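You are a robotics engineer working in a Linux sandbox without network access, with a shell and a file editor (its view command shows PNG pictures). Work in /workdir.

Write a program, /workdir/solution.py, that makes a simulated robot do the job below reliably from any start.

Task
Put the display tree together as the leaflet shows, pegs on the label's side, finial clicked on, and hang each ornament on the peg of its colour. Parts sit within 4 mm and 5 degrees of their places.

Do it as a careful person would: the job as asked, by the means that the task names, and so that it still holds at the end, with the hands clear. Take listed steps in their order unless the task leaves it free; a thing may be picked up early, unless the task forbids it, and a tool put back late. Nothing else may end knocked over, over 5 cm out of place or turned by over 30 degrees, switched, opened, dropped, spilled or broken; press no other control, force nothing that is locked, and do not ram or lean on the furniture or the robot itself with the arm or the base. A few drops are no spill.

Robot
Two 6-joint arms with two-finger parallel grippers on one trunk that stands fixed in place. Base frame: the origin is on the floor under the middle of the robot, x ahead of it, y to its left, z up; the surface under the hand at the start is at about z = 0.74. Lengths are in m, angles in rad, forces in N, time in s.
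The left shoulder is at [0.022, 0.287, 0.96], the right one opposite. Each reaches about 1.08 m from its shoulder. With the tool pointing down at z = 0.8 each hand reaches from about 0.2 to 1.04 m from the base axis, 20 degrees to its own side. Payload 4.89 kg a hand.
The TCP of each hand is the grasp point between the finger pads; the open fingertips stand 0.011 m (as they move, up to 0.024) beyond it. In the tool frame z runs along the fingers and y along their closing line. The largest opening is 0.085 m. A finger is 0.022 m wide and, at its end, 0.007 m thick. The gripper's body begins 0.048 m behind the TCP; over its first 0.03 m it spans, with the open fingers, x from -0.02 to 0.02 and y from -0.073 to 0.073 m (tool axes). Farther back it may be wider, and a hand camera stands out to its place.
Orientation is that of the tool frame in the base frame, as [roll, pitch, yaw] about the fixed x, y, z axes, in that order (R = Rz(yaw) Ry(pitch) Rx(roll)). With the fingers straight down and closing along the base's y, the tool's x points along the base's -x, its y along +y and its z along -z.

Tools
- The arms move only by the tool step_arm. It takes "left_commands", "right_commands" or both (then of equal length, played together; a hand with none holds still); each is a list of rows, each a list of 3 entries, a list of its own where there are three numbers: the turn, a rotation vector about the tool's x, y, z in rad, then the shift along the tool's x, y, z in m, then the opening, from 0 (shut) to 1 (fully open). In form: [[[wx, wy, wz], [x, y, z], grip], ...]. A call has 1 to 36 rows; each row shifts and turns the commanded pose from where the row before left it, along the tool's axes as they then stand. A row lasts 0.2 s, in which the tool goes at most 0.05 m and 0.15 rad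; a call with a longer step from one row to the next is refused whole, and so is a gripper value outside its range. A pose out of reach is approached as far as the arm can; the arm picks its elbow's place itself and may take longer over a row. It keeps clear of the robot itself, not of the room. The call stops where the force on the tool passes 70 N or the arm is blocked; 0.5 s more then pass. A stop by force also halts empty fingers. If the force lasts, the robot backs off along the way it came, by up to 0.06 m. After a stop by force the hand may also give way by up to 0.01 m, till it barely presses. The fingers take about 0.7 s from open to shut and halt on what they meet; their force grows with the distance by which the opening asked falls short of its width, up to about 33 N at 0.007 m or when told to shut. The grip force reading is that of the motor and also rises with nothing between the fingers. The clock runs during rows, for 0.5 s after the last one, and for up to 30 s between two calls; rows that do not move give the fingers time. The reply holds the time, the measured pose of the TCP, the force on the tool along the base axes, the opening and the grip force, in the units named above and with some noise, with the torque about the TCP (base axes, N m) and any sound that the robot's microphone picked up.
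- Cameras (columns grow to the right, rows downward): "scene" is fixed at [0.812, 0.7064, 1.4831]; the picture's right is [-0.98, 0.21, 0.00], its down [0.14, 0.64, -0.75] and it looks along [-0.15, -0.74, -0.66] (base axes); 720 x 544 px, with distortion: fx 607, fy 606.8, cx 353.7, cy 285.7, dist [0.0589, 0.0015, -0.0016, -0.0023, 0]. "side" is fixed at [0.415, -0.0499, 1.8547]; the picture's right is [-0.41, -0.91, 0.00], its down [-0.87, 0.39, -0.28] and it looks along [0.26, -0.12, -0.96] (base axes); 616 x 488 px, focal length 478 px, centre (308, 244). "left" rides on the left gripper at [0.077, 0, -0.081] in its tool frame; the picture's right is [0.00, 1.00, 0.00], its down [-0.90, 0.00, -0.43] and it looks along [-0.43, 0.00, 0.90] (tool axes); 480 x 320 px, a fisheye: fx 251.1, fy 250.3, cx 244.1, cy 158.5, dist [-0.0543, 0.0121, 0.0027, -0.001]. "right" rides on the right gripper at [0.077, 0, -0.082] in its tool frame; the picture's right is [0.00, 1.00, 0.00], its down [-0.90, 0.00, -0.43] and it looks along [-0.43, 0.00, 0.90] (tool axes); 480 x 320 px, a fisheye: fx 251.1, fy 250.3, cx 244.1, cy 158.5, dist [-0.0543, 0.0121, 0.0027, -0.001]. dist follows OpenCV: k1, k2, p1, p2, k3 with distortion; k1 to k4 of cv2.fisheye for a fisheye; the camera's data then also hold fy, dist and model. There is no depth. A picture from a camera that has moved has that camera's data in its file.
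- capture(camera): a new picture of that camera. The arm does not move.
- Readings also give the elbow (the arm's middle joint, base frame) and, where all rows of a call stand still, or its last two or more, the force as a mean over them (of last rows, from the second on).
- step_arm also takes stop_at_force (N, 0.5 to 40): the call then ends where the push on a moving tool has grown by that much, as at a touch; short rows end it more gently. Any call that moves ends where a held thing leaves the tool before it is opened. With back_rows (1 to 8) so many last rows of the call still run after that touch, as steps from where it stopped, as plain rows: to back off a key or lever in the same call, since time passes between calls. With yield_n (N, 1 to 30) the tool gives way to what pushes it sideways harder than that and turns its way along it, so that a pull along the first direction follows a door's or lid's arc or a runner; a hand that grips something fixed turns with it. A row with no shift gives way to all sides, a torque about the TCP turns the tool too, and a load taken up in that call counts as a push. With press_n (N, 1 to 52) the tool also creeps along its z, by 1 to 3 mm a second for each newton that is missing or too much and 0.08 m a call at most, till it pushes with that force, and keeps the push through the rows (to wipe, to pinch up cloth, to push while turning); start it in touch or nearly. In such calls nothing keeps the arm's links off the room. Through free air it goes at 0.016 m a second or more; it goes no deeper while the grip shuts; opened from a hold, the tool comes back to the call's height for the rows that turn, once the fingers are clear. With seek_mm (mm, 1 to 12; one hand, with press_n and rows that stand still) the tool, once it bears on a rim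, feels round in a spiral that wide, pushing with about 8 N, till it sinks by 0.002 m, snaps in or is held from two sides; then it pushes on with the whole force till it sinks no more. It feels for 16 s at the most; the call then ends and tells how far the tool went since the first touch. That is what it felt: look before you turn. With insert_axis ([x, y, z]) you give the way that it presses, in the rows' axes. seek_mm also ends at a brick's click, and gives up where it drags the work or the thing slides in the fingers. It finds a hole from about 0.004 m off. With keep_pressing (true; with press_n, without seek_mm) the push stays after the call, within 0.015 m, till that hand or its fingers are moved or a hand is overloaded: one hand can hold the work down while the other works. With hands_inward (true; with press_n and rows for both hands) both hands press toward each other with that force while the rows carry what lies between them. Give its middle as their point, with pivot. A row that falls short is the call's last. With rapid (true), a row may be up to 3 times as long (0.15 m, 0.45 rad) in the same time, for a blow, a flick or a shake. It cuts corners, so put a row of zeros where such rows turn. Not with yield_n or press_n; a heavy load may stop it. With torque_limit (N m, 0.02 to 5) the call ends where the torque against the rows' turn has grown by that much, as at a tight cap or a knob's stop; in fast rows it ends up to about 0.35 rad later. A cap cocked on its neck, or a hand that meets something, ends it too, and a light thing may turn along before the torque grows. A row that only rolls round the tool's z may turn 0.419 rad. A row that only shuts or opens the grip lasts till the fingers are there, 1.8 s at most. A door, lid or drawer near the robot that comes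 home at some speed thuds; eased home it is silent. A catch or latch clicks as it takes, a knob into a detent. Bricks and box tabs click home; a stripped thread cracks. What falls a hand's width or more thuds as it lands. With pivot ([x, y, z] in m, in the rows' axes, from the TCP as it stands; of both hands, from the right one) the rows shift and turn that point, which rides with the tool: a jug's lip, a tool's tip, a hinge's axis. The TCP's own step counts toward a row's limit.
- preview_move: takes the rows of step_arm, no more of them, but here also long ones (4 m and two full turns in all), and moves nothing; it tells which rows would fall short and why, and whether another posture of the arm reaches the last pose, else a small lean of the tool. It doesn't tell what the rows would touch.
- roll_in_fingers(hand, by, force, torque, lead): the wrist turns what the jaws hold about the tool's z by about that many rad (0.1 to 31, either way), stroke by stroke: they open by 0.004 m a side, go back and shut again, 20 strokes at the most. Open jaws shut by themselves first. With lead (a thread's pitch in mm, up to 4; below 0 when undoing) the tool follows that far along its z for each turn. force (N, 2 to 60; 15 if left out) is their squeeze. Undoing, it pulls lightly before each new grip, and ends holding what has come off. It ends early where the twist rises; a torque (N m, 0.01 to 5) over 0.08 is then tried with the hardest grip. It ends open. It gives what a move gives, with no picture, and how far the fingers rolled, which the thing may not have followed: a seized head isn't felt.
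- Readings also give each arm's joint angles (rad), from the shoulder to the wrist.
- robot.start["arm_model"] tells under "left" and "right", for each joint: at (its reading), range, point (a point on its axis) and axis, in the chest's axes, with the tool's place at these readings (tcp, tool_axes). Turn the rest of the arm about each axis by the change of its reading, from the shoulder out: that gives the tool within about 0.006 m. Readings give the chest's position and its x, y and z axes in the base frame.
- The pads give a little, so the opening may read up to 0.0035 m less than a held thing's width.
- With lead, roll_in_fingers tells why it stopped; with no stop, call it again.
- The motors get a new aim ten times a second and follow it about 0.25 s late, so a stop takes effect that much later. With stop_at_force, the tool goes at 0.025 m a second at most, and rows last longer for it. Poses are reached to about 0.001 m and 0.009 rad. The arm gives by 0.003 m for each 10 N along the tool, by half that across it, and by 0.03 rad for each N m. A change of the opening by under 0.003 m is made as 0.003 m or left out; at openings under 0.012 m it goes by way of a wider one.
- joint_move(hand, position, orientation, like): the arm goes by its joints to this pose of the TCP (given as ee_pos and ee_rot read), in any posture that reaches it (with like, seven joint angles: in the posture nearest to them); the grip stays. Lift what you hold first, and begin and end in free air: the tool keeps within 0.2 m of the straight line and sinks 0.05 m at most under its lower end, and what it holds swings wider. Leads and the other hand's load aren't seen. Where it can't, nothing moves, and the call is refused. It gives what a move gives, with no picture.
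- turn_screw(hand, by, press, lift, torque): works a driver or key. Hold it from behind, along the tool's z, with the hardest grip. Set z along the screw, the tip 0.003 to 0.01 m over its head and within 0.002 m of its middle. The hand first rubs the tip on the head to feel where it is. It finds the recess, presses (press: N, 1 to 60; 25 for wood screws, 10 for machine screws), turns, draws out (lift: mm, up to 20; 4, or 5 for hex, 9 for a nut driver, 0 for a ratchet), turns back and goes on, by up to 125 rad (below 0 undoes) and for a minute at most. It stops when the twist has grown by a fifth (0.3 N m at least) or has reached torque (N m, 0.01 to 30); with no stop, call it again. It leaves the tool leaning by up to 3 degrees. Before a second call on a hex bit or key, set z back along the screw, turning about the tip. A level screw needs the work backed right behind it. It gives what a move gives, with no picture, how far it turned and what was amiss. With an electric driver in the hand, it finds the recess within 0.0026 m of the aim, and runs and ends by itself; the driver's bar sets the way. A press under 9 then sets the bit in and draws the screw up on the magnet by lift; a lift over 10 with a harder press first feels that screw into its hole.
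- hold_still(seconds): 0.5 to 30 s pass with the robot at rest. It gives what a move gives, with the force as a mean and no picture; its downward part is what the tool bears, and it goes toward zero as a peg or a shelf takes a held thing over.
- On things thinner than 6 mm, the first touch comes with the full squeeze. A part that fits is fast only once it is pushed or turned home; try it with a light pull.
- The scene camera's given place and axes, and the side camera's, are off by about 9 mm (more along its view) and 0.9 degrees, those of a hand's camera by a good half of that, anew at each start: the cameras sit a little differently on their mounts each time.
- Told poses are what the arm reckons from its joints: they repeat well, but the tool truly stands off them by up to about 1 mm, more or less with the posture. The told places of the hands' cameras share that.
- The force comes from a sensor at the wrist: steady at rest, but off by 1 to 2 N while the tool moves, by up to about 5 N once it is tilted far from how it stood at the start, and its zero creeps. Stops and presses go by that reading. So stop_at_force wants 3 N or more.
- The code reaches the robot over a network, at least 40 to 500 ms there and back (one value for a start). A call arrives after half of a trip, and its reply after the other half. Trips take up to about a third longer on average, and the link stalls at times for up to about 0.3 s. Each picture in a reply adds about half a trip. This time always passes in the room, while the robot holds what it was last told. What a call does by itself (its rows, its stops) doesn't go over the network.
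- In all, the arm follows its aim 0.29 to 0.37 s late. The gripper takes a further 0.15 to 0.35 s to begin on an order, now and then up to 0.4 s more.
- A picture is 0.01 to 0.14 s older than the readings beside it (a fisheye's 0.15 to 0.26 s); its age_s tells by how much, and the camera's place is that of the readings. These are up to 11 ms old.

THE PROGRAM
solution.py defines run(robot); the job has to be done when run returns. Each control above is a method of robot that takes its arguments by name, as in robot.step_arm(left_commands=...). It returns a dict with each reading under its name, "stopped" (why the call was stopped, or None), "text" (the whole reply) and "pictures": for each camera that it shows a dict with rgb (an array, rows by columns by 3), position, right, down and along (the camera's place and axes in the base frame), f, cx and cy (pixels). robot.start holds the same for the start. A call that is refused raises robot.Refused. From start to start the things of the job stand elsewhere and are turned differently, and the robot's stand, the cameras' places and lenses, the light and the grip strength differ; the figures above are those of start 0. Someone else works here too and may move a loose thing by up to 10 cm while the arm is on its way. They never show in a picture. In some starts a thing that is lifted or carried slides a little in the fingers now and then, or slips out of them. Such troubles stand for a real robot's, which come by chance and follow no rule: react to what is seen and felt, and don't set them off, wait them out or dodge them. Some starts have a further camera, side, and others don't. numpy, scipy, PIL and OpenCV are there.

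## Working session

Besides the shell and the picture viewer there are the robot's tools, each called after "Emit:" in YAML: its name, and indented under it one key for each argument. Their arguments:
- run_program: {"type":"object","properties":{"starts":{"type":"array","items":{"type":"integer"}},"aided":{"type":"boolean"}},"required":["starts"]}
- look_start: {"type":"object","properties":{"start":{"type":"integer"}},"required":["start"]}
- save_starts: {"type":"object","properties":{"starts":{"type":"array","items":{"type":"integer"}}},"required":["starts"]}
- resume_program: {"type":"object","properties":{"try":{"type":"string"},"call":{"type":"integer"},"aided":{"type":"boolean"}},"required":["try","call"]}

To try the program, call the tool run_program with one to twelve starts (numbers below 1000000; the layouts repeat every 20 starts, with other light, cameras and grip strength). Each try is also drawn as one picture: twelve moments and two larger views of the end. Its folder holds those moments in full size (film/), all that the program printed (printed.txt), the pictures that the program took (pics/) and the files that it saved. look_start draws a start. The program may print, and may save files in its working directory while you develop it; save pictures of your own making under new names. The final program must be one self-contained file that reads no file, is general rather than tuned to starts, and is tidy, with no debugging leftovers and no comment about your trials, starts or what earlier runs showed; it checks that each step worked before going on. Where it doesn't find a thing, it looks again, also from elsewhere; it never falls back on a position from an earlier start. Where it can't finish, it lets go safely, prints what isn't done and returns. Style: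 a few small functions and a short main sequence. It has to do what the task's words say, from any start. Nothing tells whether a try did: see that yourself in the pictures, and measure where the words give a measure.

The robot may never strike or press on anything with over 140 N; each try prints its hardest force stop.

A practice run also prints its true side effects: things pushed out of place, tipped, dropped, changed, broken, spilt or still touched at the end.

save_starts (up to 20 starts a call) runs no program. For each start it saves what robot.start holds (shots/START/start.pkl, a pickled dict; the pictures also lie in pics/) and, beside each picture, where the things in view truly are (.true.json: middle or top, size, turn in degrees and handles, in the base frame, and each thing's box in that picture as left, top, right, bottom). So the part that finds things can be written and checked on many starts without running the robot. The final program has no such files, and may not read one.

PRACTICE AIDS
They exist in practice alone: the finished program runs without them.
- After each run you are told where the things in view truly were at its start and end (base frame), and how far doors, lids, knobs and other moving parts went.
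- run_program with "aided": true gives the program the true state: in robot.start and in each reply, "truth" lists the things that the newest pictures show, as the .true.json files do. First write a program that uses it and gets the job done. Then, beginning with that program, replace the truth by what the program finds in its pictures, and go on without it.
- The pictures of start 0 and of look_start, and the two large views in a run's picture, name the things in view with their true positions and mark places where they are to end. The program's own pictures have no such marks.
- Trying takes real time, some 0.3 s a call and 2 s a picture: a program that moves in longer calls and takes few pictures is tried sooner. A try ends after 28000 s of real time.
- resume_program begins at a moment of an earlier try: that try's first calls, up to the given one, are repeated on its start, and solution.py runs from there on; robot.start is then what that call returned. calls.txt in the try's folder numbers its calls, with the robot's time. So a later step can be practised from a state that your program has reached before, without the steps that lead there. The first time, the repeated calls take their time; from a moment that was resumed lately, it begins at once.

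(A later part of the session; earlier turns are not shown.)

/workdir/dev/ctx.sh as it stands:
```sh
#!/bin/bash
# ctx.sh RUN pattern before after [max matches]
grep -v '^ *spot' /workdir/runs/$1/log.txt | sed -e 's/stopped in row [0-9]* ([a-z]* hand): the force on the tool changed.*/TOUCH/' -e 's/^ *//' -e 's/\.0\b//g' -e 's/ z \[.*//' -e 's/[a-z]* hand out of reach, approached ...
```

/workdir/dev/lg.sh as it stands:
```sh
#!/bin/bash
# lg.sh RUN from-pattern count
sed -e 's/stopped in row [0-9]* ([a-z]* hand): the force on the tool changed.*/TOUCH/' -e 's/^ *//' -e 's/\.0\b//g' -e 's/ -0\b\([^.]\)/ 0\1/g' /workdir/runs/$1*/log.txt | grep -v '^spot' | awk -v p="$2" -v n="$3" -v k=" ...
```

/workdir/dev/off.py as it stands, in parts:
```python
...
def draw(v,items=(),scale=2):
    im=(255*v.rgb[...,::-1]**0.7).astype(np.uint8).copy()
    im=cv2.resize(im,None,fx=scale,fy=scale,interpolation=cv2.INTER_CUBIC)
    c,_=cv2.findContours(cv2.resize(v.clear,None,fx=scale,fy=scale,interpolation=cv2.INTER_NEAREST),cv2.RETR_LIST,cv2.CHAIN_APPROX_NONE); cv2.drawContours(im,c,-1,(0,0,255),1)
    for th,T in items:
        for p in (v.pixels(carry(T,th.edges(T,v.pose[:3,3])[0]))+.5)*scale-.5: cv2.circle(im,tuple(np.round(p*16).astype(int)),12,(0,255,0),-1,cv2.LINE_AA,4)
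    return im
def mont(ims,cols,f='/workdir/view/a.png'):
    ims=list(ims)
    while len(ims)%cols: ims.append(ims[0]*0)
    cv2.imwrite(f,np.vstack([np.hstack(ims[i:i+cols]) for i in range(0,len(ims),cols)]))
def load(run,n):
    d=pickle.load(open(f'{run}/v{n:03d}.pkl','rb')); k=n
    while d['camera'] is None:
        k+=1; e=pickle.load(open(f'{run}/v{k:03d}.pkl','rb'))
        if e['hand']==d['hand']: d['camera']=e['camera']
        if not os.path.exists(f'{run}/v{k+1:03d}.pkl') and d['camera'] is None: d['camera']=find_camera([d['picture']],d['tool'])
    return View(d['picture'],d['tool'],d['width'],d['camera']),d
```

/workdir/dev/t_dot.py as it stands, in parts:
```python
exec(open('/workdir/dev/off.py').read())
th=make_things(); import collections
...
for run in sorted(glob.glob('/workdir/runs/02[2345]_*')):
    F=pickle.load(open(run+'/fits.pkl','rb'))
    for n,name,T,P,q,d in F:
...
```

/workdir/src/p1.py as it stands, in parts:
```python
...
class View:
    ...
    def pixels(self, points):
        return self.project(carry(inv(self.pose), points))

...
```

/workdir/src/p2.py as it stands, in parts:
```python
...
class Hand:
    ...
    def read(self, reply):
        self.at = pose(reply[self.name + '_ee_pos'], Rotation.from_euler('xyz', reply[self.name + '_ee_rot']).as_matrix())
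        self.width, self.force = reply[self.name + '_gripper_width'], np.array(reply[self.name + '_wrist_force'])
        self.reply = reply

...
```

Emit:
run_program:
  starts: [25,61,62,63,64,66,71,69]
  aided: true

```text
start 25: the program ran to its end; ended at 1601 s after 725 calls; force stops 0; side effects: none; picture: runs/027_start25/film.png
truly, at the start (base frame, m): tree foot middle [0.935, -0.055, 0.755], turned -97.0 degrees; stepped mast middle [0.805, 0.188, 0.755], turned -89.0 degrees; red ornament middle [0.663, -0.415, 0.749], turned -90.0 degrees; orange ornament middle [0.752, -0.343, 0.749], turned 66.0 degrees; yellow ornament middle [0.663, -0.334, 0.749], turned -86.0 degrees; green ornament middle [0.858, -0.457, 0.744], turned -168.0 degrees; long peg arm middle [0.722, 0.159, 0.753], turned -89.0 degrees; blue ornament middle [0.663, -0.255, 0.749], turned -91.0 degrees; purple ornament middle [0.663, -0.494, 0.749], turned -86.0 degrees; pink ornament middle [0.852, -0.278, 0.748], turned 118.0 degrees; short peg arm middle [0.648, 0.158, 0.753], turned -89.0 degrees; gold finial middle [0.775, -0.124, 0.756], turned -179.0 degrees; ornament tray middle [0.715, -0.375, 0.744], turned -90.0 degrees; stick tray middle [0.726, 0.159, 0.744], turned -89.0 degrees
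truly, at the end (base frame, m): tree foot middle [0.775, -0.096, 0.755], turned 1.0 degrees; stepped mast middle [0.775, -0.096, 0.86], turned -89.0 degrees; red ornament middle [0.647, -0.126, 0.834], turned 15.0 degrees; orange ornament middle [0.733, -0.125, 0.834], turned 4.0 degrees; yellow ornament middle [0.819, -0.123, 0.834], turned 2.0 degrees; green ornament middle [0.905, -0.121, 0.833], turned 1.0 degrees; long peg arm middle [0.776, -0.112, 0.861], turned 1.0 degrees; blue ornament middle [0.689, -0.126, 0.923], turned -5.0 degrees; purple ornament middle [0.775, -0.124, 0.923], turned 5.0 degrees; pink ornament middle [0.861, -0.123, 0.923], turned 3.0 degrees; short peg arm middle [0.775, -0.112, 0.95], turned 1.0 degrees; gold finial middle [0.792, 0.062, 0.759], turned 23.0 degrees
DROP finial [796.9 -26.1 798.1|-0.3 -0.2 0.1]
Trying again: dropped
DROP mast [806.5 194.4 897.4|-89.2 0.1 0.1]
Trying again: dropped
Trying again: the right hand did not get through
DROP short arm [712.0 195.0 860.4|-89.1 0.1 -0.1]
Trying again: dropped
Trying again: the purple is no longer there
Trying again: the finial does not go home
Trying again: the finial does not go home
Trying again: the finial does not go home
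Trying again: the finial does not go home
Trying again: the finial is out of reach
Trying again: the finial is out of reach
Not on the tree: finial

start 61: the program ran to its end; ended at 1046 s after 426 calls; force stops 0; side effects: none; picture: runs/027_start61/film.png
truly, at the start (base frame, m): tree foot middle [0.846, 0.052, 0.755], turned -96.0 degrees; stepped mast middle [0.7, 0.253, 0.755], turned -90.0 degrees; red ornament middle [0.546, -0.387, 0.749], turned -86.0 degrees; orange ornament middle [0.749, -0.198, 0.744], turned -5.0 degrees; yellow ornament middle [0.539, -0.307, 0.749], turned -82.0 degrees; green ornament middle [0.63, -0.227, 0.749], turned 136.0 degrees; long peg arm middle [0.617, 0.225, 0.753], turned -90.0 degrees; blue ornament middle [0.533, -0.228, 0.749], turned -87.0 degrees; purple ornament middle [0.552, -0.466, 0.749], turned -82.0 degrees; pink ornament middle [0.766, -0.403, 0.744], turned -105.0 degrees; short peg arm middle [0.543, 0.225, 0.753], turned -90.0 degrees; gold finial middle [0.7, 0.095, 0.761], turned 90.0 degrees; ornament tray middle [0.595, -0.343, 0.744], turned -86.0 degrees; stick tray middle [0.62, 0.225, 0.744], turned -90.0 degrees; yellow fabric paint middle [0.61, 0.45, 0.779], turned -60.0 degrees
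truly, at the end (base frame, m): tree foot middle [0.709, -0.03, 0.755], turned 5.0 degrees; stepped mast middle [0.709, -0.03, 0.86], turned -175.0 degrees; red ornament middle [0.583, -0.068, 0.834], turned 17.0 degrees; orange ornament middle [0.669, -0.062, 0.834], turned 1.0 degrees; yellow ornament middle [0.755, -0.054, 0.834], turned 18.0 degrees; green ornament middle [0.84, -0.046, 0.834], turned 3.0 degrees; long peg arm middle [0.711, -0.045, 0.861], turned 5.0 degrees; blue ornament middle [0.626, -0.065, 0.923], turned -1.0 degrees; purple ornament middle [0.712, -0.058, 0.923], turned 13.0 degrees; pink ornament middle [0.798, -0.05, 0.923], turned 11.0 degrees; short peg arm middle [0.711, -0.046, 0.951], turned 5.0 degrees; gold finial middle [0.684, 0.0, 0.784], turned 28.0 degrees; fabric paint caddy middle [0.525, 0.52, 0.753], turned -90.0 degrees; yellow fabric paint middle [0.61, 0.45, 0.779], turned -60.0 degrees; pink fabric paint middle [0.61, 0.515, 0.779], turned -75.0 degrees
DROP mast [700.3 259.5 863.2|-90.1 -0.3 -0.1]
Trying again: dropped
DROP long arm [619.7 273.1 879.4|83.4 0.2 -0.1]
Trying again: dropped
DROP short arm [621.4 272.7 879.8|-170.0 -0.3 0.1]
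Trying again: dropped
DROP finial [699.0 93.0 1008.2|-0.2 -0.1 -0.0]
Trying again: dropped
Trying again: the finial is out of reach
Trying again: the finial is out of reach
Trying again: the finial is out of reach
Trying again: the finial is out of reach
Trying again: the finial is out of reach
Not on the tree: finial

start 62: the program ran to its end; ended at 1310 s after 483 calls; force stops 0; side effects: none; picture: runs/027_start62/film.png
truly, at the start (base frame, m): tree foot middle [0.804, -0.042, 0.755], turned 10.0 degrees; stepped mast middle [0.696, 0.252, 0.755], turned -88.0 degrees; red ornament middle [0.56, -0.355, 0.749], turned -90.0 degrees; orange ornament middle [0.744, -0.278, 0.748], turned 141.0 degrees; yellow ornament middle [0.56, -0.274, 0.749], turned -86.0 degrees; green ornament middle [0.657, -0.235, 0.749], turned -92.0 degrees; long peg arm middle [0.614, 0.221, 0.753], turned -88.0 degrees; blue ornament middle [0.559, -0.195, 0.749], turned -91.0 degrees; purple ornament middle [0.56, -0.434, 0.749], turned -86.0 degrees; pink ornament middle [0.661, -0.456, 0.75], turned -147.0 degrees; short peg arm middle [0.54, 0.219, 0.753], turned -88.0 degrees; gold finial middle [0.66, -0.111, 0.756], turned -98.0 degrees; stick tray middle [0.617, 0.221, 0.744], turned -88.0 degrees; ornament tray middle [0.612, -0.315, 0.744], turned -90.0 degrees; yellow fabric paint middle [0.61, 0.45, 0.779], turned -60.0 degrees; pink fabric paint middle [0.61, 0.515, 0.779], turned -75.0 degrees
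truly, at the end (base frame, m): tree foot middle [0.75, -0.037, 0.755], turned 1.0 degrees; stepped mast middle [0.75, -0.037, 0.86], turned -179.0 degrees; red ornament middle [0.622, -0.067, 0.834], turned 10.0 degrees; orange ornament middle [0.708, -0.066, 0.834], turned -14.0 degrees; yellow ornament middle [0.794, -0.065, 0.834], turned -6.0 degrees; green ornament middle [0.88, -0.063, 0.833], turned 1.0 degrees; long peg arm middle [0.751, -0.053, 0.861], turned 1.0 degrees; blue ornament middle [0.664, -0.066, 0.923], turned -3.0 degrees; purple ornament middle [0.751, -0.064, 0.923], turned 3.0 degrees; pink ornament middle [0.836, -0.063, 0.923], turned 1.0 degrees; short peg arm middle [0.75, -0.053, 0.951], turned 1.0 degrees; gold finial middle [0.693, 0.1, 0.759], turned -143.0 degrees; fabric paint caddy middle [0.525, 0.52, 0.753], turned -90.0 degrees; yellow fabric paint middle [0.61, 0.45, 0.779], turned -60.0 degrees; pink fabric paint middle [0.61, 0.515, 0.779], turned -75.0 degrees
DROP finial [665.8 -79.5 798.5|-0.2 -0.1 -0.2]
Trying again: dropped
Trying again: the finial is out of reach
Trying again: the finial is out of reach
Trying again: the finial is out of reach
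DROP long arm [616.9 268.9 881.3|-141.6 0.1 -0.1]
Trying again: dropped
DROP short arm [617.3 268.6 879.9|91.5 0.7 -0.1]
Trying again: dropped
Trying again: the pink is no longer there
Trying again: the finial is out of reach
Trying again: the finial is out of reach
Trying again: the finial is out of reach
Trying again: the finial is out of reach
Trying again: the finial is out of reach
Trying again: the finial is out of reach
Not on the tree: finial

start 63: the program ran to its end; ended at 1122 s after 423 calls; force stops 0; side effects: none; picture: runs/027_start63/film.png
truly, at the start (base frame, m): tree foot middle [0.866, -0.091, 0.755], turned 81.0 degrees; stepped mast middle [0.75, 0.254, 0.755], turned -90.0 degrees; red ornament middle [0.574, -0.377, 0.749], turned -90.0 degrees; orange ornament middle [0.807, -0.403, 0.744], turned 161.0 degrees; yellow ornament middle [0.574, -0.297, 0.749], turned -86.0 degrees; green ornament middle [0.679, -0.247, 0.749], turned 97.0 degrees; long peg arm middle [0.666, 0.225, 0.753], turned -90.0 degrees; blue ornament middle [0.574, -0.218, 0.749], turned -91.0 degrees; purple ornament middle [0.574, -0.457, 0.749], turned -86.0 degrees; pink ornament middle [0.695, -0.448, 0.749], turned -178.0 degrees; short peg arm middle [0.592, 0.225, 0.753], turned -90.0 degrees; gold finial middle [0.731, -0.062, 0.756], turned -27.0 degrees; stick tray middle [0.67, 0.225, 0.744], turned -90.0 degrees; ornament tray middle [0.626, -0.338, 0.744], turned -90.0 degrees; yellow fabric paint middle [0.66, 0.45, 0.779], turned -60.0 degrees
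truly, at the end (base frame, m): tree foot middle [0.776, -0.032, 0.755], turned 2.0 degrees; stepped mast middle [0.776, -0.032, 0.86], turned 2.0 degrees; red ornament middle [0.647, -0.064, 0.833], turned 11.0 degrees; orange ornament middle [0.733, -0.06, 0.834], turned 13.0 degrees; yellow ornament middle [0.819, -0.058, 0.834], turned 11.0 degrees; green ornament middle [0.905, -0.055, 0.834], turned 2.0 degrees; long peg arm middle [0.776, -0.048, 0.861], turned 2.0 degrees; blue ornament middle [0.69, -0.063, 0.923], turned -4.0 degrees; purple ornament middle [0.777, -0.058, 0.923], turned 4.0 degrees; pink ornament middle [0.862, -0.057, 0.923], turned 4.0 degrees; short peg arm middle [0.776, -0.048, 0.95], turned 2.0 degrees; gold finial middle [0.776, -0.032, 0.976], turned -27.0 degrees; fabric paint caddy middle [0.575, 0.52, 0.753], turned -90.0 degrees
DROP mast [750.3 259.5 932.9|-89.7 0.1 -0.1]
Trying again: dropped
DROP long arm [669.2 274.3 879.7|94.2 0.7 0.2]
Trying again: dropped
Trying again: the yellow is no longer there
DROP short arm [669.6 274.3 878.3|-138.5 0.2 -0.1]
Trying again: dropped
The tree is done.

start 64: the program ran to its end; ended at 1102 s after 443 calls; force stops 0; side effects: none; picture: runs/027_start64/film.png
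truly, at the start (base frame, m): tree foot middle [0.868, -0.103, 0.755], turned -91.0 degrees; stepped mast middle [0.804, 0.197, 0.755], turned -89.0 degrees; red ornament middle [0.653, -0.443, 0.749], turned -87.0 degrees; orange ornament middle [0.756, -0.512, 0.749], turned 178.0 degrees; yellow ornament middle [0.649, -0.362, 0.749], turned -83.0 degrees; green ornament middle [0.736, -0.286, 0.749], turned 40.0 degrees; long peg arm middle [0.721, 0.168, 0.753], turned -89.0 degrees; blue ornament middle [0.645, -0.283, 0.749], turned -88.0 degrees; purple ornament middle [0.657, -0.522, 0.749], turned -83.0 degrees; pink ornament middle [0.844, -0.47, 0.748], turned 120.0 degrees; short peg arm middle [0.647, 0.167, 0.753], turned -89.0 degrees; gold finial middle [0.758, -0.044, 0.756], turned 166.0 degrees; stick tray middle [0.724, 0.168, 0.744], turned -89.0 degrees; yellow fabric paint middle [0.71, 0.4, 0.779], turned -60.0 degrees; ornament tray middle [0.703, -0.4, 0.744], turned -87.0 degrees; pink fabric paint middle [0.71, 0.465, 0.779], turned -75.0 degrees
truly, at the end (base frame, m): tree foot middle [0.77, -0.087, 0.755], turned -3.0 degrees; stepped mast middle [0.77, -0.088, 0.86], turned 177.0 degrees; red ornament middle [0.64, -0.107, 0.834], turned 4.0 degrees; orange ornament middle [0.726, -0.113, 0.834], turned -3.0 degrees; yellow ornament middle [0.811, -0.117, 0.834], turned -3.0 degrees; green ornament middle [0.897, -0.121, 0.834], turned -3.0 degrees; long peg arm middle [0.769, -0.103, 0.861], turned -3.0 degrees; blue ornament middle [0.682, -0.111, 0.923], turned -14.0 degrees; purple ornament middle [0.769, -0.114, 0.923], turned -2.0 degrees; pink ornament middle [0.855, -0.12, 0.923], turned -2.0 degrees; short peg arm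 middle [0.769, -0.103, 0.95], turned -3.0 degrees; gold finial middle [0.77, -0.088, 0.976], turned 173.0 degrees
DROP finial [809.2 46.3 776.2|-0.1 -0.1 0.0]
Trying again: dropped
DROP mast [827.5 97.8 952.1|-87.1 -24.1 0.6]
Trying again: dropped
DROP long arm [727.6 216.5 880.0|106.3 0.2 0.2]
Trying again: dropped
DROP short arm [693.9 190.2 839.9|-89.1 0.2 0.1]
Trying again: dropped
The tree is done.

start 66: the program ran to its end; ended at 1090 s after 421 calls; force stops 0; side effects: none; picture: runs/027_start66/film.png
truly, at the start (base frame, m): tree foot middle [0.915, -0.1, 0.755], turned -90.0 degrees; stepped mast middle [0.85, 0.204, 0.755], turned -90.0 degrees; red ornament middle [0.722, -0.424, 0.749], turned -87.0 degrees; orange ornament middle [0.844, -0.41, 0.749], turned 101.0 degrees; yellow ornament middle [0.718, -0.344, 0.749], turned -83.0 degrees; green ornament middle [0.909, -0.279, 0.744], turned -32.0 degrees; long peg arm middle [0.766, 0.175, 0.753], turned -90.0 degrees; blue ornament middle [0.714, -0.265, 0.749], turned -88.0 degrees; purple ornament middle [0.726, -0.504, 0.749], turned -83.0 degrees; pink ornament middle [0.819, -0.504, 0.749], turned 65.0 degrees; short peg arm middle [0.692, 0.175, 0.753], turned -90.0 degrees; gold finial middle [0.811, -0.189, 0.756], turned 65.0 degrees; stick tray middle [0.77, 0.175, 0.744], turned -90.0 degrees; ornament tray middle [0.772, -0.382, 0.744], turned -87.0 degrees
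truly, at the end (base frame, m): tree foot middle [0.778, -0.082, 0.755], turned 0.0 degrees; stepped mast middle [0.778, -0.082, 0.86], turned -90.0 degrees; red ornament middle [0.649, -0.108, 0.834], turned 11.0 degrees; orange ornament middle [0.735, -0.109, 0.834], turned 0.0 degrees; yellow ornament middle [0.821, -0.109, 0.834], turned 0.0 degrees; green ornament middle [0.907, -0.111, 0.834], turned -1.0 degrees; long peg arm middle [0.778, -0.098, 0.861], turned 0.0 degrees; blue ornament middle [0.692, -0.111, 0.923], turned -15.0 degrees; purple ornament middle [0.778, -0.109, 0.923], turned 4.0 degrees; pink ornament middle [0.864, -0.111, 0.923], turned 2.0 degrees; short peg arm middle [0.778, -0.098, 0.951], turned 0.0 degrees; gold finial middle [0.778, -0.082, 0.975], turned 59.0 degrees
DROP finial [845.6 23.9 858.6|-0.4 -0.3 0.1]
Trying again: dropped
DROP long arm [769.3 225.5 880.0|-124.8 0.7 0.1]
Trying again: dropped
DROP short arm [770.3 226.1 880.3|83.8 -0.1 0.3]
Trying again: dropped
Trying again: the pink is no longer there
The tree is done.

start 71: the program ran to its end; ended at 1150 s after 515 calls; force stops 0; side effects: none; picture: runs/027_start71/film.png
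truly, at the start (base frame, m): tree foot middle [0.788, -0.038, 0.755], turned 3.0 degrees; stepped mast middle [0.732, 0.238, 0.755], turned -89.0 degrees; red ornament middle [0.624, -0.389, 0.749], turned -75.0 degrees; orange ornament middle [0.703, -0.313, 0.749], turned -167.0 degrees; yellow ornament middle [0.603, -0.311, 0.749], turned -71.0 degrees; green ornament middle [0.721, -0.208, 0.75], turned -58.0 degrees; long peg arm middle [0.649, 0.209, 0.753], turned -89.0 degrees; blue ornament middle [0.583, -0.234, 0.749], turned -76.0 degrees; purple ornament middle [0.644, -0.465, 0.749], turned -71.0 degrees; pink ornament middle [0.739, -0.449, 0.749], turned -62.0 degrees; short peg arm middle [0.575, 0.207, 0.753], turned -89.0 degrees; gold finial middle [0.723, 0.066, 0.761], turned -17.0 degrees; ornament tray middle [0.664, -0.336, 0.744], turned -75.0 degrees; stick tray middle [0.652, 0.209, 0.744], turned -89.0 degrees; yellow fabric paint middle [0.66, 0.45, 0.779], turned -60.0 degrees; leaflet middle [1.038, -0.342, 0.873], turned -93.0 degrees
truly, at the end (base frame, m): tree foot middle [0.743, -0.044, 0.755], turned 2.0 degrees; stepped mast middle [0.743, -0.045, 0.86], turned 2.0 degrees; red ornament middle [0.615, -0.078, 0.834], turned 11.0 degrees; orange ornament middle [0.701, -0.074, 0.834], turned 3.0 degrees; yellow ornament middle [0.787, -0.069, 0.834], turned 2.0 degrees; green ornament middle [0.873, -0.067, 0.834], turned 2.0 degrees; long peg arm middle [0.743, -0.061, 0.861], turned 2.0 degrees; blue ornament middle [0.658, -0.076, 0.923], turned -9.0 degrees; purple ornament middle [0.744, -0.072, 0.923], turned 4.0 degrees; pink ornament middle [0.83, -0.068, 0.923], turned 3.0 degrees; short peg arm middle [0.743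, -0.061, 0.951], turned 2.0 degrees; gold finial middle [0.749, -0.051, 0.981], turned 4.0 degrees; fabric paint caddy middle [0.575, 0.52, 0.753], turned -90.0 degrees
DROP mast [777.7 76.5 969.7|-71.8 -40.7 48.9]
Trying again: dropped
DROP long arm [652.5 255.2 879.1|-134.0 0.5 -0.1]
Trying again: dropped
DROP short arm [650.9 256.4 880.1|-103.7 0.5 -0.7]
Trying again: dropped
DROP finial [743.1 -46.6 995.8|-0.0 0.0 -0.0]
Trying again: dropped
Trying again: the finial is not to be seen
Trying again: the finial is not to be seen
Trying again: the finial is not to be seen
Trying again: the finial is not to be seen
Trying again: the finial is not to be seen
Not on the tree: finial

start 69: the program ran to its end; ended at 1144 s after 420 calls; force stops 0; side effects: none; picture: runs/027_start69/film.png
truly, at the start (base frame, m): tree foot middle [0.764, -0.154, 0.755], turned -90.0 degrees; stepped mast middle [0.68, 0.147, 0.755], turned -88.0 degrees; red ornament middle [0.565, -0.476, 0.749], turned -87.0 degrees; orange ornament middle [0.685, -0.426, 0.749], turned -106.0 degrees; yellow ornament middle [0.56, -0.395, 0.749], turned -83.0 degrees; green ornament middle [0.655, -0.351, 0.749], turned -89.0 degrees; long peg arm middle [0.598, 0.116, 0.753], turned -88.0 degrees; blue ornament middle [0.556, -0.316, 0.749], turned -88.0 degrees; purple ornament middle [0.57, -0.555, 0.749], turned -83.0 degrees; pink ornament middle [0.701, -0.528, 0.749], turned -149.0 degrees; short peg arm middle [0.524, 0.113, 0.753], turned -88.0 degrees; gold finial middle [0.767, -0.02, 0.756], turned -70.0 degrees; ornament tray middle [0.615, -0.433, 0.744], turned -87.0 degrees; stick tray middle [0.601, 0.116, 0.744], turned -88.0 degrees; yellow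 fabric paint middle [0.61, 0.35, 0.779], turned -60.0 degrees
truly, at the end (base frame, m): tree foot middle [0.678, -0.136, 0.755], turned 1.0 degrees; stepped mast middle [0.678, -0.136, 0.86], turned -179.0 degrees; red ornament middle [0.549, -0.165, 0.834], turned 9.0 degrees; orange ornament middle [0.635, -0.165, 0.833], turned -4.0 degrees; yellow ornament middle [0.721, -0.164, 0.833], turned 6.0 degrees; green ornament middle [0.807, -0.162, 0.833], turned 4.0 degrees; long peg arm middle [0.678, -0.152, 0.861], turned 1.0 degrees; blue ornament middle [0.592, -0.165, 0.923], turned 10.0 degrees; purple ornament middle [0.678, -0.163, 0.923], turned 3.0 degrees; pink ornament middle [0.764, -0.163, 0.923], turned 2.0 degrees; short peg arm middle [0.678, -0.152, 0.951], turned 1.0 degrees; gold finial middle [0.678, -0.136, 0.975], turned -70.0 degrees; fabric paint caddy middle [0.525, 0.42, 0.753], turned -90.0 degrees; pink fabric paint middle [0.61, 0.415, 0.779], turned -75.0 degrees; orange fabric paint middle [0.61, 0.48, 0.779], turned -90.0 degrees; yellow fabric paint middle [0.61, 0.35, 0.779], turned -60.0 degrees
DROP long arm [600.2 164.3 881.1|66.6 0.7 0.2]
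Trying again: dropped
Trying again: the green is no longer there
DROP short arm [600.9 166.2 878.6|94.9 0.6 0.3]
Trying again: dropped
The tree is done.
```

```bash
cd /workdir && W=170 dev/ctx.sh 027_start25 "DROP finial" 0 32 | grep -v "moved.*q 0\.[0-4].*\(yaw\|$\)" | cut -c1-170 | head -34; echo; dev/ctx.sh 027_start62 "DROP finial" 0 200 | grep -v " q 0\.[0-5]" | head -50 | cut -c1-170
```

```text
!! DROP finial [796.9 -26.1 798.1|-0.3 -0.2 0.1]
61 l [796.9 -14.6 809.5|-90.5 -45 -179.7] off  F [1.3, -0.5, -3.1] w 36.4 roll 103
62 l [796.9 -14.6 809.5|-90.5 -45 -179.7] off  F [1.5, -0.6, -3.3] w 36.4 roll 103
64 l [796.9 -14.6 809.6|-90.5 -45 -179.7] off  F [1.4, -0.6, -3.3] w 36.4 roll 103
66 l [796.9 -14.6 809.6|-90.5 -45 -179.7] off  F [1.4, -0.4, -3.3] w 45.1 roll 103
67 l [797 6.3 860.6|-90.4 -45 -179.7] off (-0.6 -0.3 0.2|-0 -0.1 0.1) F [1.2, 0.1, -3.7] w 45.1 roll 101
74 l [762.7 -25.2 1049.6|-179.9 5 -179.9] off (-0.8 1 0.5|0.1 0 -0.1) F [0.1, -0.1, 0.1] w 85.1 roll 24
fit v10 finial [863.5 -37 759.2|0 -0 -0] moved (1.6 1.7 0.2|-0 -0 0) q 0.84 TRUE [0.86, -0.037, 0.751] yaw -23 tilt 180
85 l [852.7 -37 829.3|0.1 -45 179.9] off (-0.4 -0 1.2|-0 -0 -0) F [1.3, -1.1, -0.2] w 38.1 roll -161
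fit v11 finial [860.9 -37.3 757.4|0 0 -0] moved (-2.5 -0.2 -1.8|-0 0 0) q 0.99 TRUE [0.86, -0.037, 0.751] yaw -23 tilt 180
89 l [850.1 -36.9 782.9|0.1 -45 179.9] off (-0.2 -0.4 0.9|-0 -0 -0) F [1.7, -0.8, -0.3] w 38.1 roll -161
fit v12 finial [861.8 -37.1 757.2|0 0 -0] moved (0.9 0.2 -0.2|0 -0 0) q 0.89 TRUE [0.86, -0.037, 0.751] yaw -23 tilt 180
90 l [850.6 -37.2 771.8|0.1 -45 179.9] off (2.4 0.1 -2.3|-0 -0 -0) F [1.4, -0.8, -0.4] w 38.1 roll -161 TOUCH
93 l [850.6 -37.2 772|0.1 -45 179.9] off  F [1.5, -1, -0.5] w 28.3 roll -161
94 l [850.7 -36.9 812.2|0.1 -45 179.9] off (0.4 -0.3 -0.2|-0 0 0) F [1.2, -0.9, -0.8] w 28.3 roll -161
97 l [788.5 38.7 791.4|0.2 -45 179.9] off (0.4 -0.6 -0.4|0.1 -0 -0.2) F [1.3, -0.8, -0.2] w 28.3 roll -163
99 l [789 38.4 776.7|0.1 -45 179.9] off (6.6 -0.3 -5.9|-0 -0 -0.1) F [2.1, -1, 0.8] w 28.3 roll -163 TOUCH
102 l [789 38.5 776.7|0.1 -45 179.9] off  F [1.5, -0.8, -0.1] w 44.8 roll -163
103 l [746.4 38.3 819|0.1 -45 179.9] off (-0.2 0.1 -0|0 -0 -0) F [1.7, -0.8, -0.7] w 44.8 roll -162
114 l [800.1 38.3 1049.2|179.8 -0.2 -179.9] off (0.1 -0.1 0.8|0.1 0.2 0.2) F [-0.4, -0.3, 0.3] w 84.7 roll 18
fit v13 finial [803.3 37.5 759.1|0 0 -0] moved (0.6 1.6 0.1|-0 0 0) q 0.81 TRUE [0.798, 0.038, 0.761] yaw -24 tilt 180
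== stand_mast mast
116 l [798.2 -54.5 1050|-180 19.9 -179.8] off (0.5 0.3 -0.2|0.2 0.1 -0) F [0.5, 0.2, 0] w 84.7 roll 25
fit v14 foot [938 -54.6 770.1|83.1 -0.1 -0.1] moved (0.2 0.8 0.1|-0.1 -0.1 -1.9) q 0.67 TRUE [0.935, -0.055, 0.755] yaw -97 tilt 0
119 l [815.2 -43.6 933|173.2 15.1 179.8] off (0.1 -0.4 0.3|-0.2 -0.1 -0.1) F [0.7, -0.1, 0.2] w 84.7 roll 17
fit v15 foot [937.7 -54.8 770.2|-96.9 -0 0.1] moved (0.3 -0.3 0.2|0.1 -0 0) q 0.78 TRUE [0.935, -0.055, 0.755] yaw -97 tilt 0
label ratio 2.89 [937.7 -54.8 770.2|-96.9 -0 0.1] TRUE [0.935, -0.055, 0.755] yaw -97 tilt 0
123 l [807.2 194.9 1049.9|179.9 0 179.9] off (0.3 -0.3 0.1|-0.1 -0 0.1) F [0, -0.3, 0.4] w 84.7 roll 7
fit v16 mast [807.6 195.8 753.4|-89.2 -0 -0] moved (-0.5 0 -1.6|-0 -0 0.8) q 0.73 TRUE [0.805, 0.188, 0.755] yaw -89 tilt 90
fit v16 finial [802.8 32.9 759.7|-0 -0 0] moved (2 -2 0.7|0 -0 -0) q 0.83 TRUE [0.798, 0.038, 0.761] yaw -24 tilt 180
131 l [807.1 237.9 829.9|90.8 -44.9 -180] off (-0.9 0.1 -0.3|0 -0.1 -0) F [-1.1, -1.9, 3.9] w 30.4 roll -67
fit v17 mast [806.2 194.7 754|-88.9 0.2 -0] moved (1 -1.4 0.6|-0 0.2 0.3) q 0.69 TRUE [0.805, 0.188, 0.755] yaw -89 tilt 90
fit v17 mast [806.5 193.3 758.1|-89 0.5 1] moved (2.5 -1 -7.3|1 0.5 0.2) q 0.67 TRUE [0.805, 0.188, 0.755] yaw -89 tilt 90


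!! DROP finial [665.8 -79.5 798.5|-0.2 -0.1 -0.2]
65 l [665.8 -67.4 810.6|-90.3 -45 -179.8] off  F [1.5, 2.6, -1.8] w 36.7 roll 112
67 l [665.8 -67.4 810.6|-90.3 -45 -179.8] off  F [1.6, 2.4, -1.8] w 36.7 roll 112
69 l [665.8 -67.4 810.6|-90.3 -45 -179.8] off  F [1.5, 2.5, -1.7] w 36.7 roll 112
71 l [665.8 -67.4 810.6|-90.3 -45 -179.8] off  F [1.5, 2.4, -1.8] w 44.6 roll 112
73 l [665.8 -46 862|-90.3 -45 -179.8] off (-0.2 0.3 -1.3|-0 0 -0.1) F [1.3, 2.9, -2.1] w 44.6 roll 110
80 l [665.6 -78.2 1050.6|179.8 0.1 -180] off (0.2 1.3 -0.6|0 -0.1 0.2) F [0.2, -0.2, 0] w 85 roll 29
fit v10 finial [682.6 -97.2 759.3|0 -0 -0] moved (1.8 -0.2 0.3|-0 -0 0) q 0.77 TRUE [0.684, -0.096, 0.754] yaw -132 tilt 87
fit v10 green [648 -236 751.4|-2.4 -0 0] moved (-0.3 1.8 -0.6|0 -0 -2.4) q 0.94 TRUE [0.657, -0.235, 0.749] yaw -92 tilt 0
fit v10 orange [750.3 -269.2 752|-123.3 0 -0] moved (-1.3 1.2 0|-0 0 -3.3) q 0.82 TRUE [0.744, -0.278, 0.748] yaw 141 tilt 7
fit v10 blue [550.4 -196 752.7|-1.1 0 -0] moved (-0.3 -0.3 0.7|-0 0 -1.1) q 0.94 TRUE [0.559, -0.195, 0.749] yaw -91 tilt 0
90 l [676.7 -86.3 831.1|-60 -45.1 180] off (-0.4 -0.4 -1.1|-0 0.1 -0) F [0, 3, -0.1] w 37.4 roll 151
fit v11 finial [683.7 -97.2 758.2|0 -0 -0] moved (1.2 0 -1.1|0 -0 0) q 0.61 TRUE [0.684, -0.096, 0.754] yaw -132 tilt 87
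fit v11 finial [684.4 -97.8 753.4|-60.3 87.1 -12.7] moved (6 1.3 1.1|-12.4 0.1 0) q 0.80 TRUE [0.684, -0.096, 0.754] yaw -132 tilt 87
fit v11 finial [684.1 -97.5 755.2|-45 87 -1.3] moved (4.1 0.9 1.1|-1.3 0 0) q 0.77 TRUE [0.684, -0.096, 0.754] yaw -132 tilt 87
fit v11 finial [684.2 -97.6 754.7|-29.7 87.1 12.9] moved (4.6 0.5 1.4|12.6 0.1 -0) q 0.73 TRUE [0.684, -0.096, 0.754] yaw -132 tilt 87
fit v11 finial [684.5 -97.9 752.8|-61.9 87.4 -14.5] moved (0.6 0 0.1|-0.2 0.3 0) q 0.81 TRUE [0.684, -0.096, 0.754] yaw -132 tilt 87
!! the finial is out of reach
92 l [676.7 -86.3 831.2|-60 -45.1 180] off  F [-0.1, 3.2, -0.1] w 37.4 roll 151
94 l [676.7 -86.3 831.2|-60 -45.1 180] off  F [0, 3.1, -0.1] w 44.6 roll 151
96 l [665.6 -67.3 882.1|-60 -45.1 180] off (-1.1 -0.3 -1.5|-0 0.1 -0) F [0.5, 2.2, -1.2] w 44.6 roll 150
105 l [684.1 -96.6 1050.5|179.9 -0.2 -180] off (0.4 1.3 -0.5|0 0.2 0.1) F [-0.4, -0.3, -0.5] w 85 roll 30
fit v12 finial [683.3 -97.6 759.1|0 0 0] moved (1.3 0.3 0.1|0 0 0) q 0.64 TRUE [0.684, -0.096, 0.754] yaw -132 tilt 87
fit v12 green [648.1 -235.8 751.6|-2.5 -0 0] moved (0.1 0.2 -0.4|0 -0 -2.5) q 0.95 TRUE [0.657, -0.235, 0.749] yaw -92 tilt 0
fit v12 orange [751 -269.8 752.1|-124.2 0 -0] moved (0.2 0.9 0.1|-0 0 -4.2) q 0.79 TRUE [0.744, -0.278, 0.748] yaw 141 tilt 7
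fit v12 blue [550.5 -196.5 752.1|-0.7 0 -0] moved (0.2 -0.4 0.1|-0 0 -0.7) q 0.93 TRUE [0.559, -0.195, 0.749] yaw -91 tilt 0
115 l [677.3 -86.8 830.5|-60.2 -44.8 -179.8] off (-0.6 -0.2 -0.8|0.1 -0.2 0.2) F [0.5, 3.2, -0.2] w 38.5 roll 151
fit v13 finial [684 -97.4 757.9|0 -0 0] moved (0.7 0.2 -1.2|0 -0 0) q 0.60 TRUE [0.684, -0.096, 0.754] yaw -132 tilt 87
fit v13 finial [684.5 -97.8 753.8|-60.2 87.1 -12.8] moved (5.3 1 0.6|-12.6 0.1 0) q 0.80 TRUE [0.684, -0.096, 0.754] yaw -132 tilt 87
fit v13 finial [684.7 -97.9 753.7|-45.1 87.4 -1.1] moved (5.4 0.8 0.9|-1 0.4 -0) q 0.89 TRUE [0.684, -0.096, 0.754] yaw -132 tilt 87
fit v13 finial [684.7 -97.7 754.3|-29.2 87.4 13] moved (4.9 0.6 1.1|12.2 0.4 -0) q 0.81 TRUE [0.684, -0.096, 0.754] yaw -132 tilt 87
fit v13 finial [684.7 -98.1 752.6|-45.3 87.9 -1.5] moved (1.1 -0.2 0.1|-0.1 0.4 0) q 0.90 TRUE [0.684, -0.096, 0.754] yaw -132 tilt 87
!! the finial is out of reach
118 l [677.3 -86.8 830.6|-60.2 -44.8 -179.8] off  F [0.4, 3.1, -0.1] w 38.5 roll 151
120 l [677.4 -86.8 830.6|-60.2 -44.8 -179.8] off  F [0.5, 3.2, -0.3] w 45.4 roll 151
122 l [666.4 -67.7 881.5|-60.2 -44.8 -179.8] off (-1.3 -0.3 -1.2|0.1 -0.2 0.2) F [0.3, 2.7, -0.6] w 45.4 roll 150
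131 l [684.5 -96.7 1049.7|179.9 -0.1 -180] off (0.2 1.4 0.3|0 0.1 0.1) F [-0.2, -0.7, 0.2] w 85.3 roll 30
fit v14 finial [682.9 -97.9 759|0 0 -0] moved (0.8 0.2 0|-0 0 0) q 0.66 TRUE [0.684, -0.096, 0.754] yaw -132 tilt 87
fit v14 green [648 -235.9 751.7|-3.1 -0 0] moved (-0.2 -0.1 -0.3|0 -0 -3.1) q 0.95 TRUE [0.657, -0.235, 0.749] yaw -92 tilt 0
fit v14 orange [751 -270.1 751.8|-122.1 0 -0] moved (0.2 0.1 -0.2|-0 0 -2.1) q 0.78 TRUE [0.744, -0.278, 0.748] yaw 141 tilt 7
fit v14 blue [550.4 -196.6 752.2|-0.9 0 -0] moved (-0.1 -0.1 0.2|-0 0 -0.9) q 0.92 TRUE [0.559, -0.195, 0.749] yaw -91 tilt 0
141 l [676.8 -87 830|-60 -45.1 -179.9] off (-1.1 -0.1 -0.6|0.1 0.1 -0) F [0, 2.8, -0.5] w 37.4 roll 151
fit v15 finial [683.9 -97.5 757.9|0 -0 0] moved (1 0.3 -1.1|0 -0 0) q 0.61 TRUE [0.684, -0.096, 0.754] yaw -132 tilt 87
fit v15 finial [684.5 -98.1 753.2|-60.4 87.2 -12.7] moved (5.8 1.3 0.7|-12.3 0.2 0) q 0.82 TRUE [0.684, -0.096, 0.754] yaw -132 tilt 87
fit v15 finial [684.6 -98.2 752.8|-45 87.4 0.7] moved (6.3 1 1.1|0.7 0.4 0) q 0.91 TRUE [0.684, -0.096, 0.754] yaw -132 tilt 87
fit v15 finial [684.6 -98 754|-29.1 87.4 13.3] moved (5 0.7 1.2|12.4 0.4 -0) q 0.82 TRUE [0.684, -0.096, 0.754] yaw -132 tilt 87
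fit v15 finial [684.7 -98.2 752.4|-44.9 87.5 0.8] moved (0.4 0 0|0.1 0.2 -0) q 0.90 TRUE [0.684, -0.096, 0.754] yaw -132 tilt 87
!! the finial is out of reach
144 l [676.8 -87 830.2|-60 -45.1 -179.9] off  F [-0.1, 3, -0.3] w 37.4 roll 151
146 l [676.8 -87 830.2|-60 -45.1 -179.9] off  F [0, 2.9, -0.4] w 44.6 roll 151
```

```bash
cd /workdir && cat > dev/t_c.py <<'E'
exec(open('/workdir/dev/off.py').read())
ims=[]; name=sys.argv[2]; k=float(sys.argv[3])
for a in sys.argv[4:]:
    r,n=a.split(':'); run=glob.glob('/workdir/runs/'+r+'*')[0]; v,d=load(run,int(n)); F=pickle.load(open(run+'/fits.pkl','rb'))
    T=[f[3] for f in F if f[0]<=int(n) and f[1]==name][-1]; x,y=v.pixels(T[:3,3])*k
    im=cv2.getRectSubPix(draw(v,[],k),(280,280),(float(x),float(y))); cv2.putText(im,a,(4,14),0,.5,(0,255,255)); ims.append(im)
mont(ims,int(sys.argv[1]))
E
python3 dev/t_c.py 5 finial 4 027_start25:10 027_start25:11 027_start25:12 027_start25:8 027_start62:11; dev/lg.sh 027_start25 "== click_finial" 22 | cut -c1-170
```

```text
== click_finial finial
1078 l [805 31.3 1049.5|179.6 -0.1 -179.9] off (1.2 -1.5 0.5|0.1 0.1 0.4) F [0.3, 0, -0.2] w 85.1 roll 18
fit v110 finial [803 37.6 759|0 0 0] moved (-0.6 -0.2 0|-0 0 0) q 0.83 TRUE [0.798, 0.038, 0.761] yaw -24 tilt 180 z [0.745, 0.776]
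1085 l [802.1 47.9 829.5|-90.4 -44.8 -179.9] off (0.1 0.9 1.3|-0.2 -0.2 0.3) F [1.9, 0.1, -3.6] w 38.1 roll 97
fit v111 finial [799 36.3 763.5|0 0.1 0] moved (-4.1 -1.3 4.5|-0 0 0) q 0.69 TRUE [0.798, 0.038, 0.761] yaw -24 tilt 180 z [0.745, 0.776]
fit v111 finial [803 37.5 759.1|0 87 0.6] moved (-0.1 -0.1 0|0.6 0 0) q 0.40 TRUE [0.798, 0.038, 0.761] yaw -24 tilt 180 z [0.745, 0.776]
fit v111 finial [803.1 37.6 758.8|15 87 -1.8] moved (0.1 -0.1 0|-1.8 0 0) q 0.43 TRUE [0.798, 0.038, 0.761] yaw -24 tilt 180 z [0.745, 0.776]
fit v111 finial [803.2 37.7 758.7|30 87 1.1] moved (0.3 0 0.1|1.1 0 0) q 0.43 TRUE [0.798, 0.038, 0.761] yaw -24 tilt 180 z [0.745, 0.776]
fit v111 finial [803.4 37.7 757.9|45 87.1 1.1] moved (1.1 -0.2 0.2|1.1 0.1 0) q 0.38 TRUE [0.798, 0.038, 0.761] yaw -24 tilt 180 z [0.745, 0.776]
fit v111 finial [803.5 37.8 757.3|60.1 87.1 5.3] moved (1.7 -0.3 0.3|5.2 0.1 0) q 0.36 TRUE [0.798, 0.038, 0.761] yaw -24 tilt 180 z [0.745, 0.776]
fit v111 finial [803.2 37.6 758.8|75 87 -2.1] moved (0.2 -0.1 0|-2.1 0 0) q 0.31 TRUE [0.798, 0.038, 0.761] yaw -24 tilt 180 z [0.745, 0.776]
fit v111 finial [803.2 37.6 758.7|90 87 -1.7] moved (0.3 -0.1 0|-1.7 0 0) q 0.31 TRUE [0.798, 0.038, 0.761] yaw -24 tilt 180 z [0.745, 0.776]
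fit v111 finial [803.1 37.7 758.7|105 87 -0.4] moved (0.2 -0.1 0|-0.4 0 -0) q 0.29 TRUE [0.798, 0.038, 0.761] yaw -24 tilt 180 z [0.745, 0.776]
fit v111 finial [803.2 37.7 758.5|120 87 -1.7] moved (0.5 -0.2 0|-1.7 0 -0) q 0.27 TRUE [0.798, 0.038, 0.761] yaw -24 tilt 180 z [0.745, 0.776]
fit v111 finial [803.1 37.7 758.8|135 87 -0.2] moved (0.2 -0.1 0|-0.2 0 -0) q 0.25 TRUE [0.798, 0.038, 0.761] yaw -24 tilt 180 z [0.745, 0.776]
fit v111 finial [803 37.6 759.3|150 87 0.4] moved (-0.3 0 0|0.4 0 -0) q 0.24 TRUE [0.798, 0.038, 0.761] yaw -24 tilt 180 z [0.745, 0.776]
fit v111 finial [801.1 37.3 758.8|165 87 0.8] moved (0.3 0.8 1.8|0.8 0 -0) q 0.26 TRUE [0.798, 0.038, 0.761] yaw -24 tilt 180 z [0.745, 0.776]
fit v111 finial [801.1 37.3 758.8|180 87 0.6] moved (0.3 0.3 2|0.6 0 -0) q 0.27 TRUE [0.798, 0.038, 0.761] yaw -24 tilt 180 z [0.745, 0.776]
fit v111 finial [802.2 37.3 759|-165 87 0.1] moved (0 0.1 0.9|0.1 0 -0) q 0.33 TRUE [0.798, 0.038, 0.761] yaw -24 tilt 180 z [0.745, 0.776]
fit v111 finial [801.1 37.2 758.8|-150 87 -1] moved (0.3 -0.6 1.9|-1 0 -0) q 0.28 TRUE [0.798, 0.038, 0.761] yaw -24 tilt 180 z [0.745, 0.776]
fit v111 finial [802.9 37.4 759.2|-135 87 -0.2] moved (-0.2 0 0.2|-0.2 0 -0) q 0.25 TRUE [0.798, 0.038, 0.761] yaw -24 tilt 180 z [0.745, 0.776]
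fit v111 finial [803 37.5 759.2|-120 87 -0.2] moved (-0.2 0 0.2|-0.2 0 0) q 0.25 TRUE [0.798, 0.038, 0.761] yaw -24 tilt 180 z [0.745, 0.776]
```

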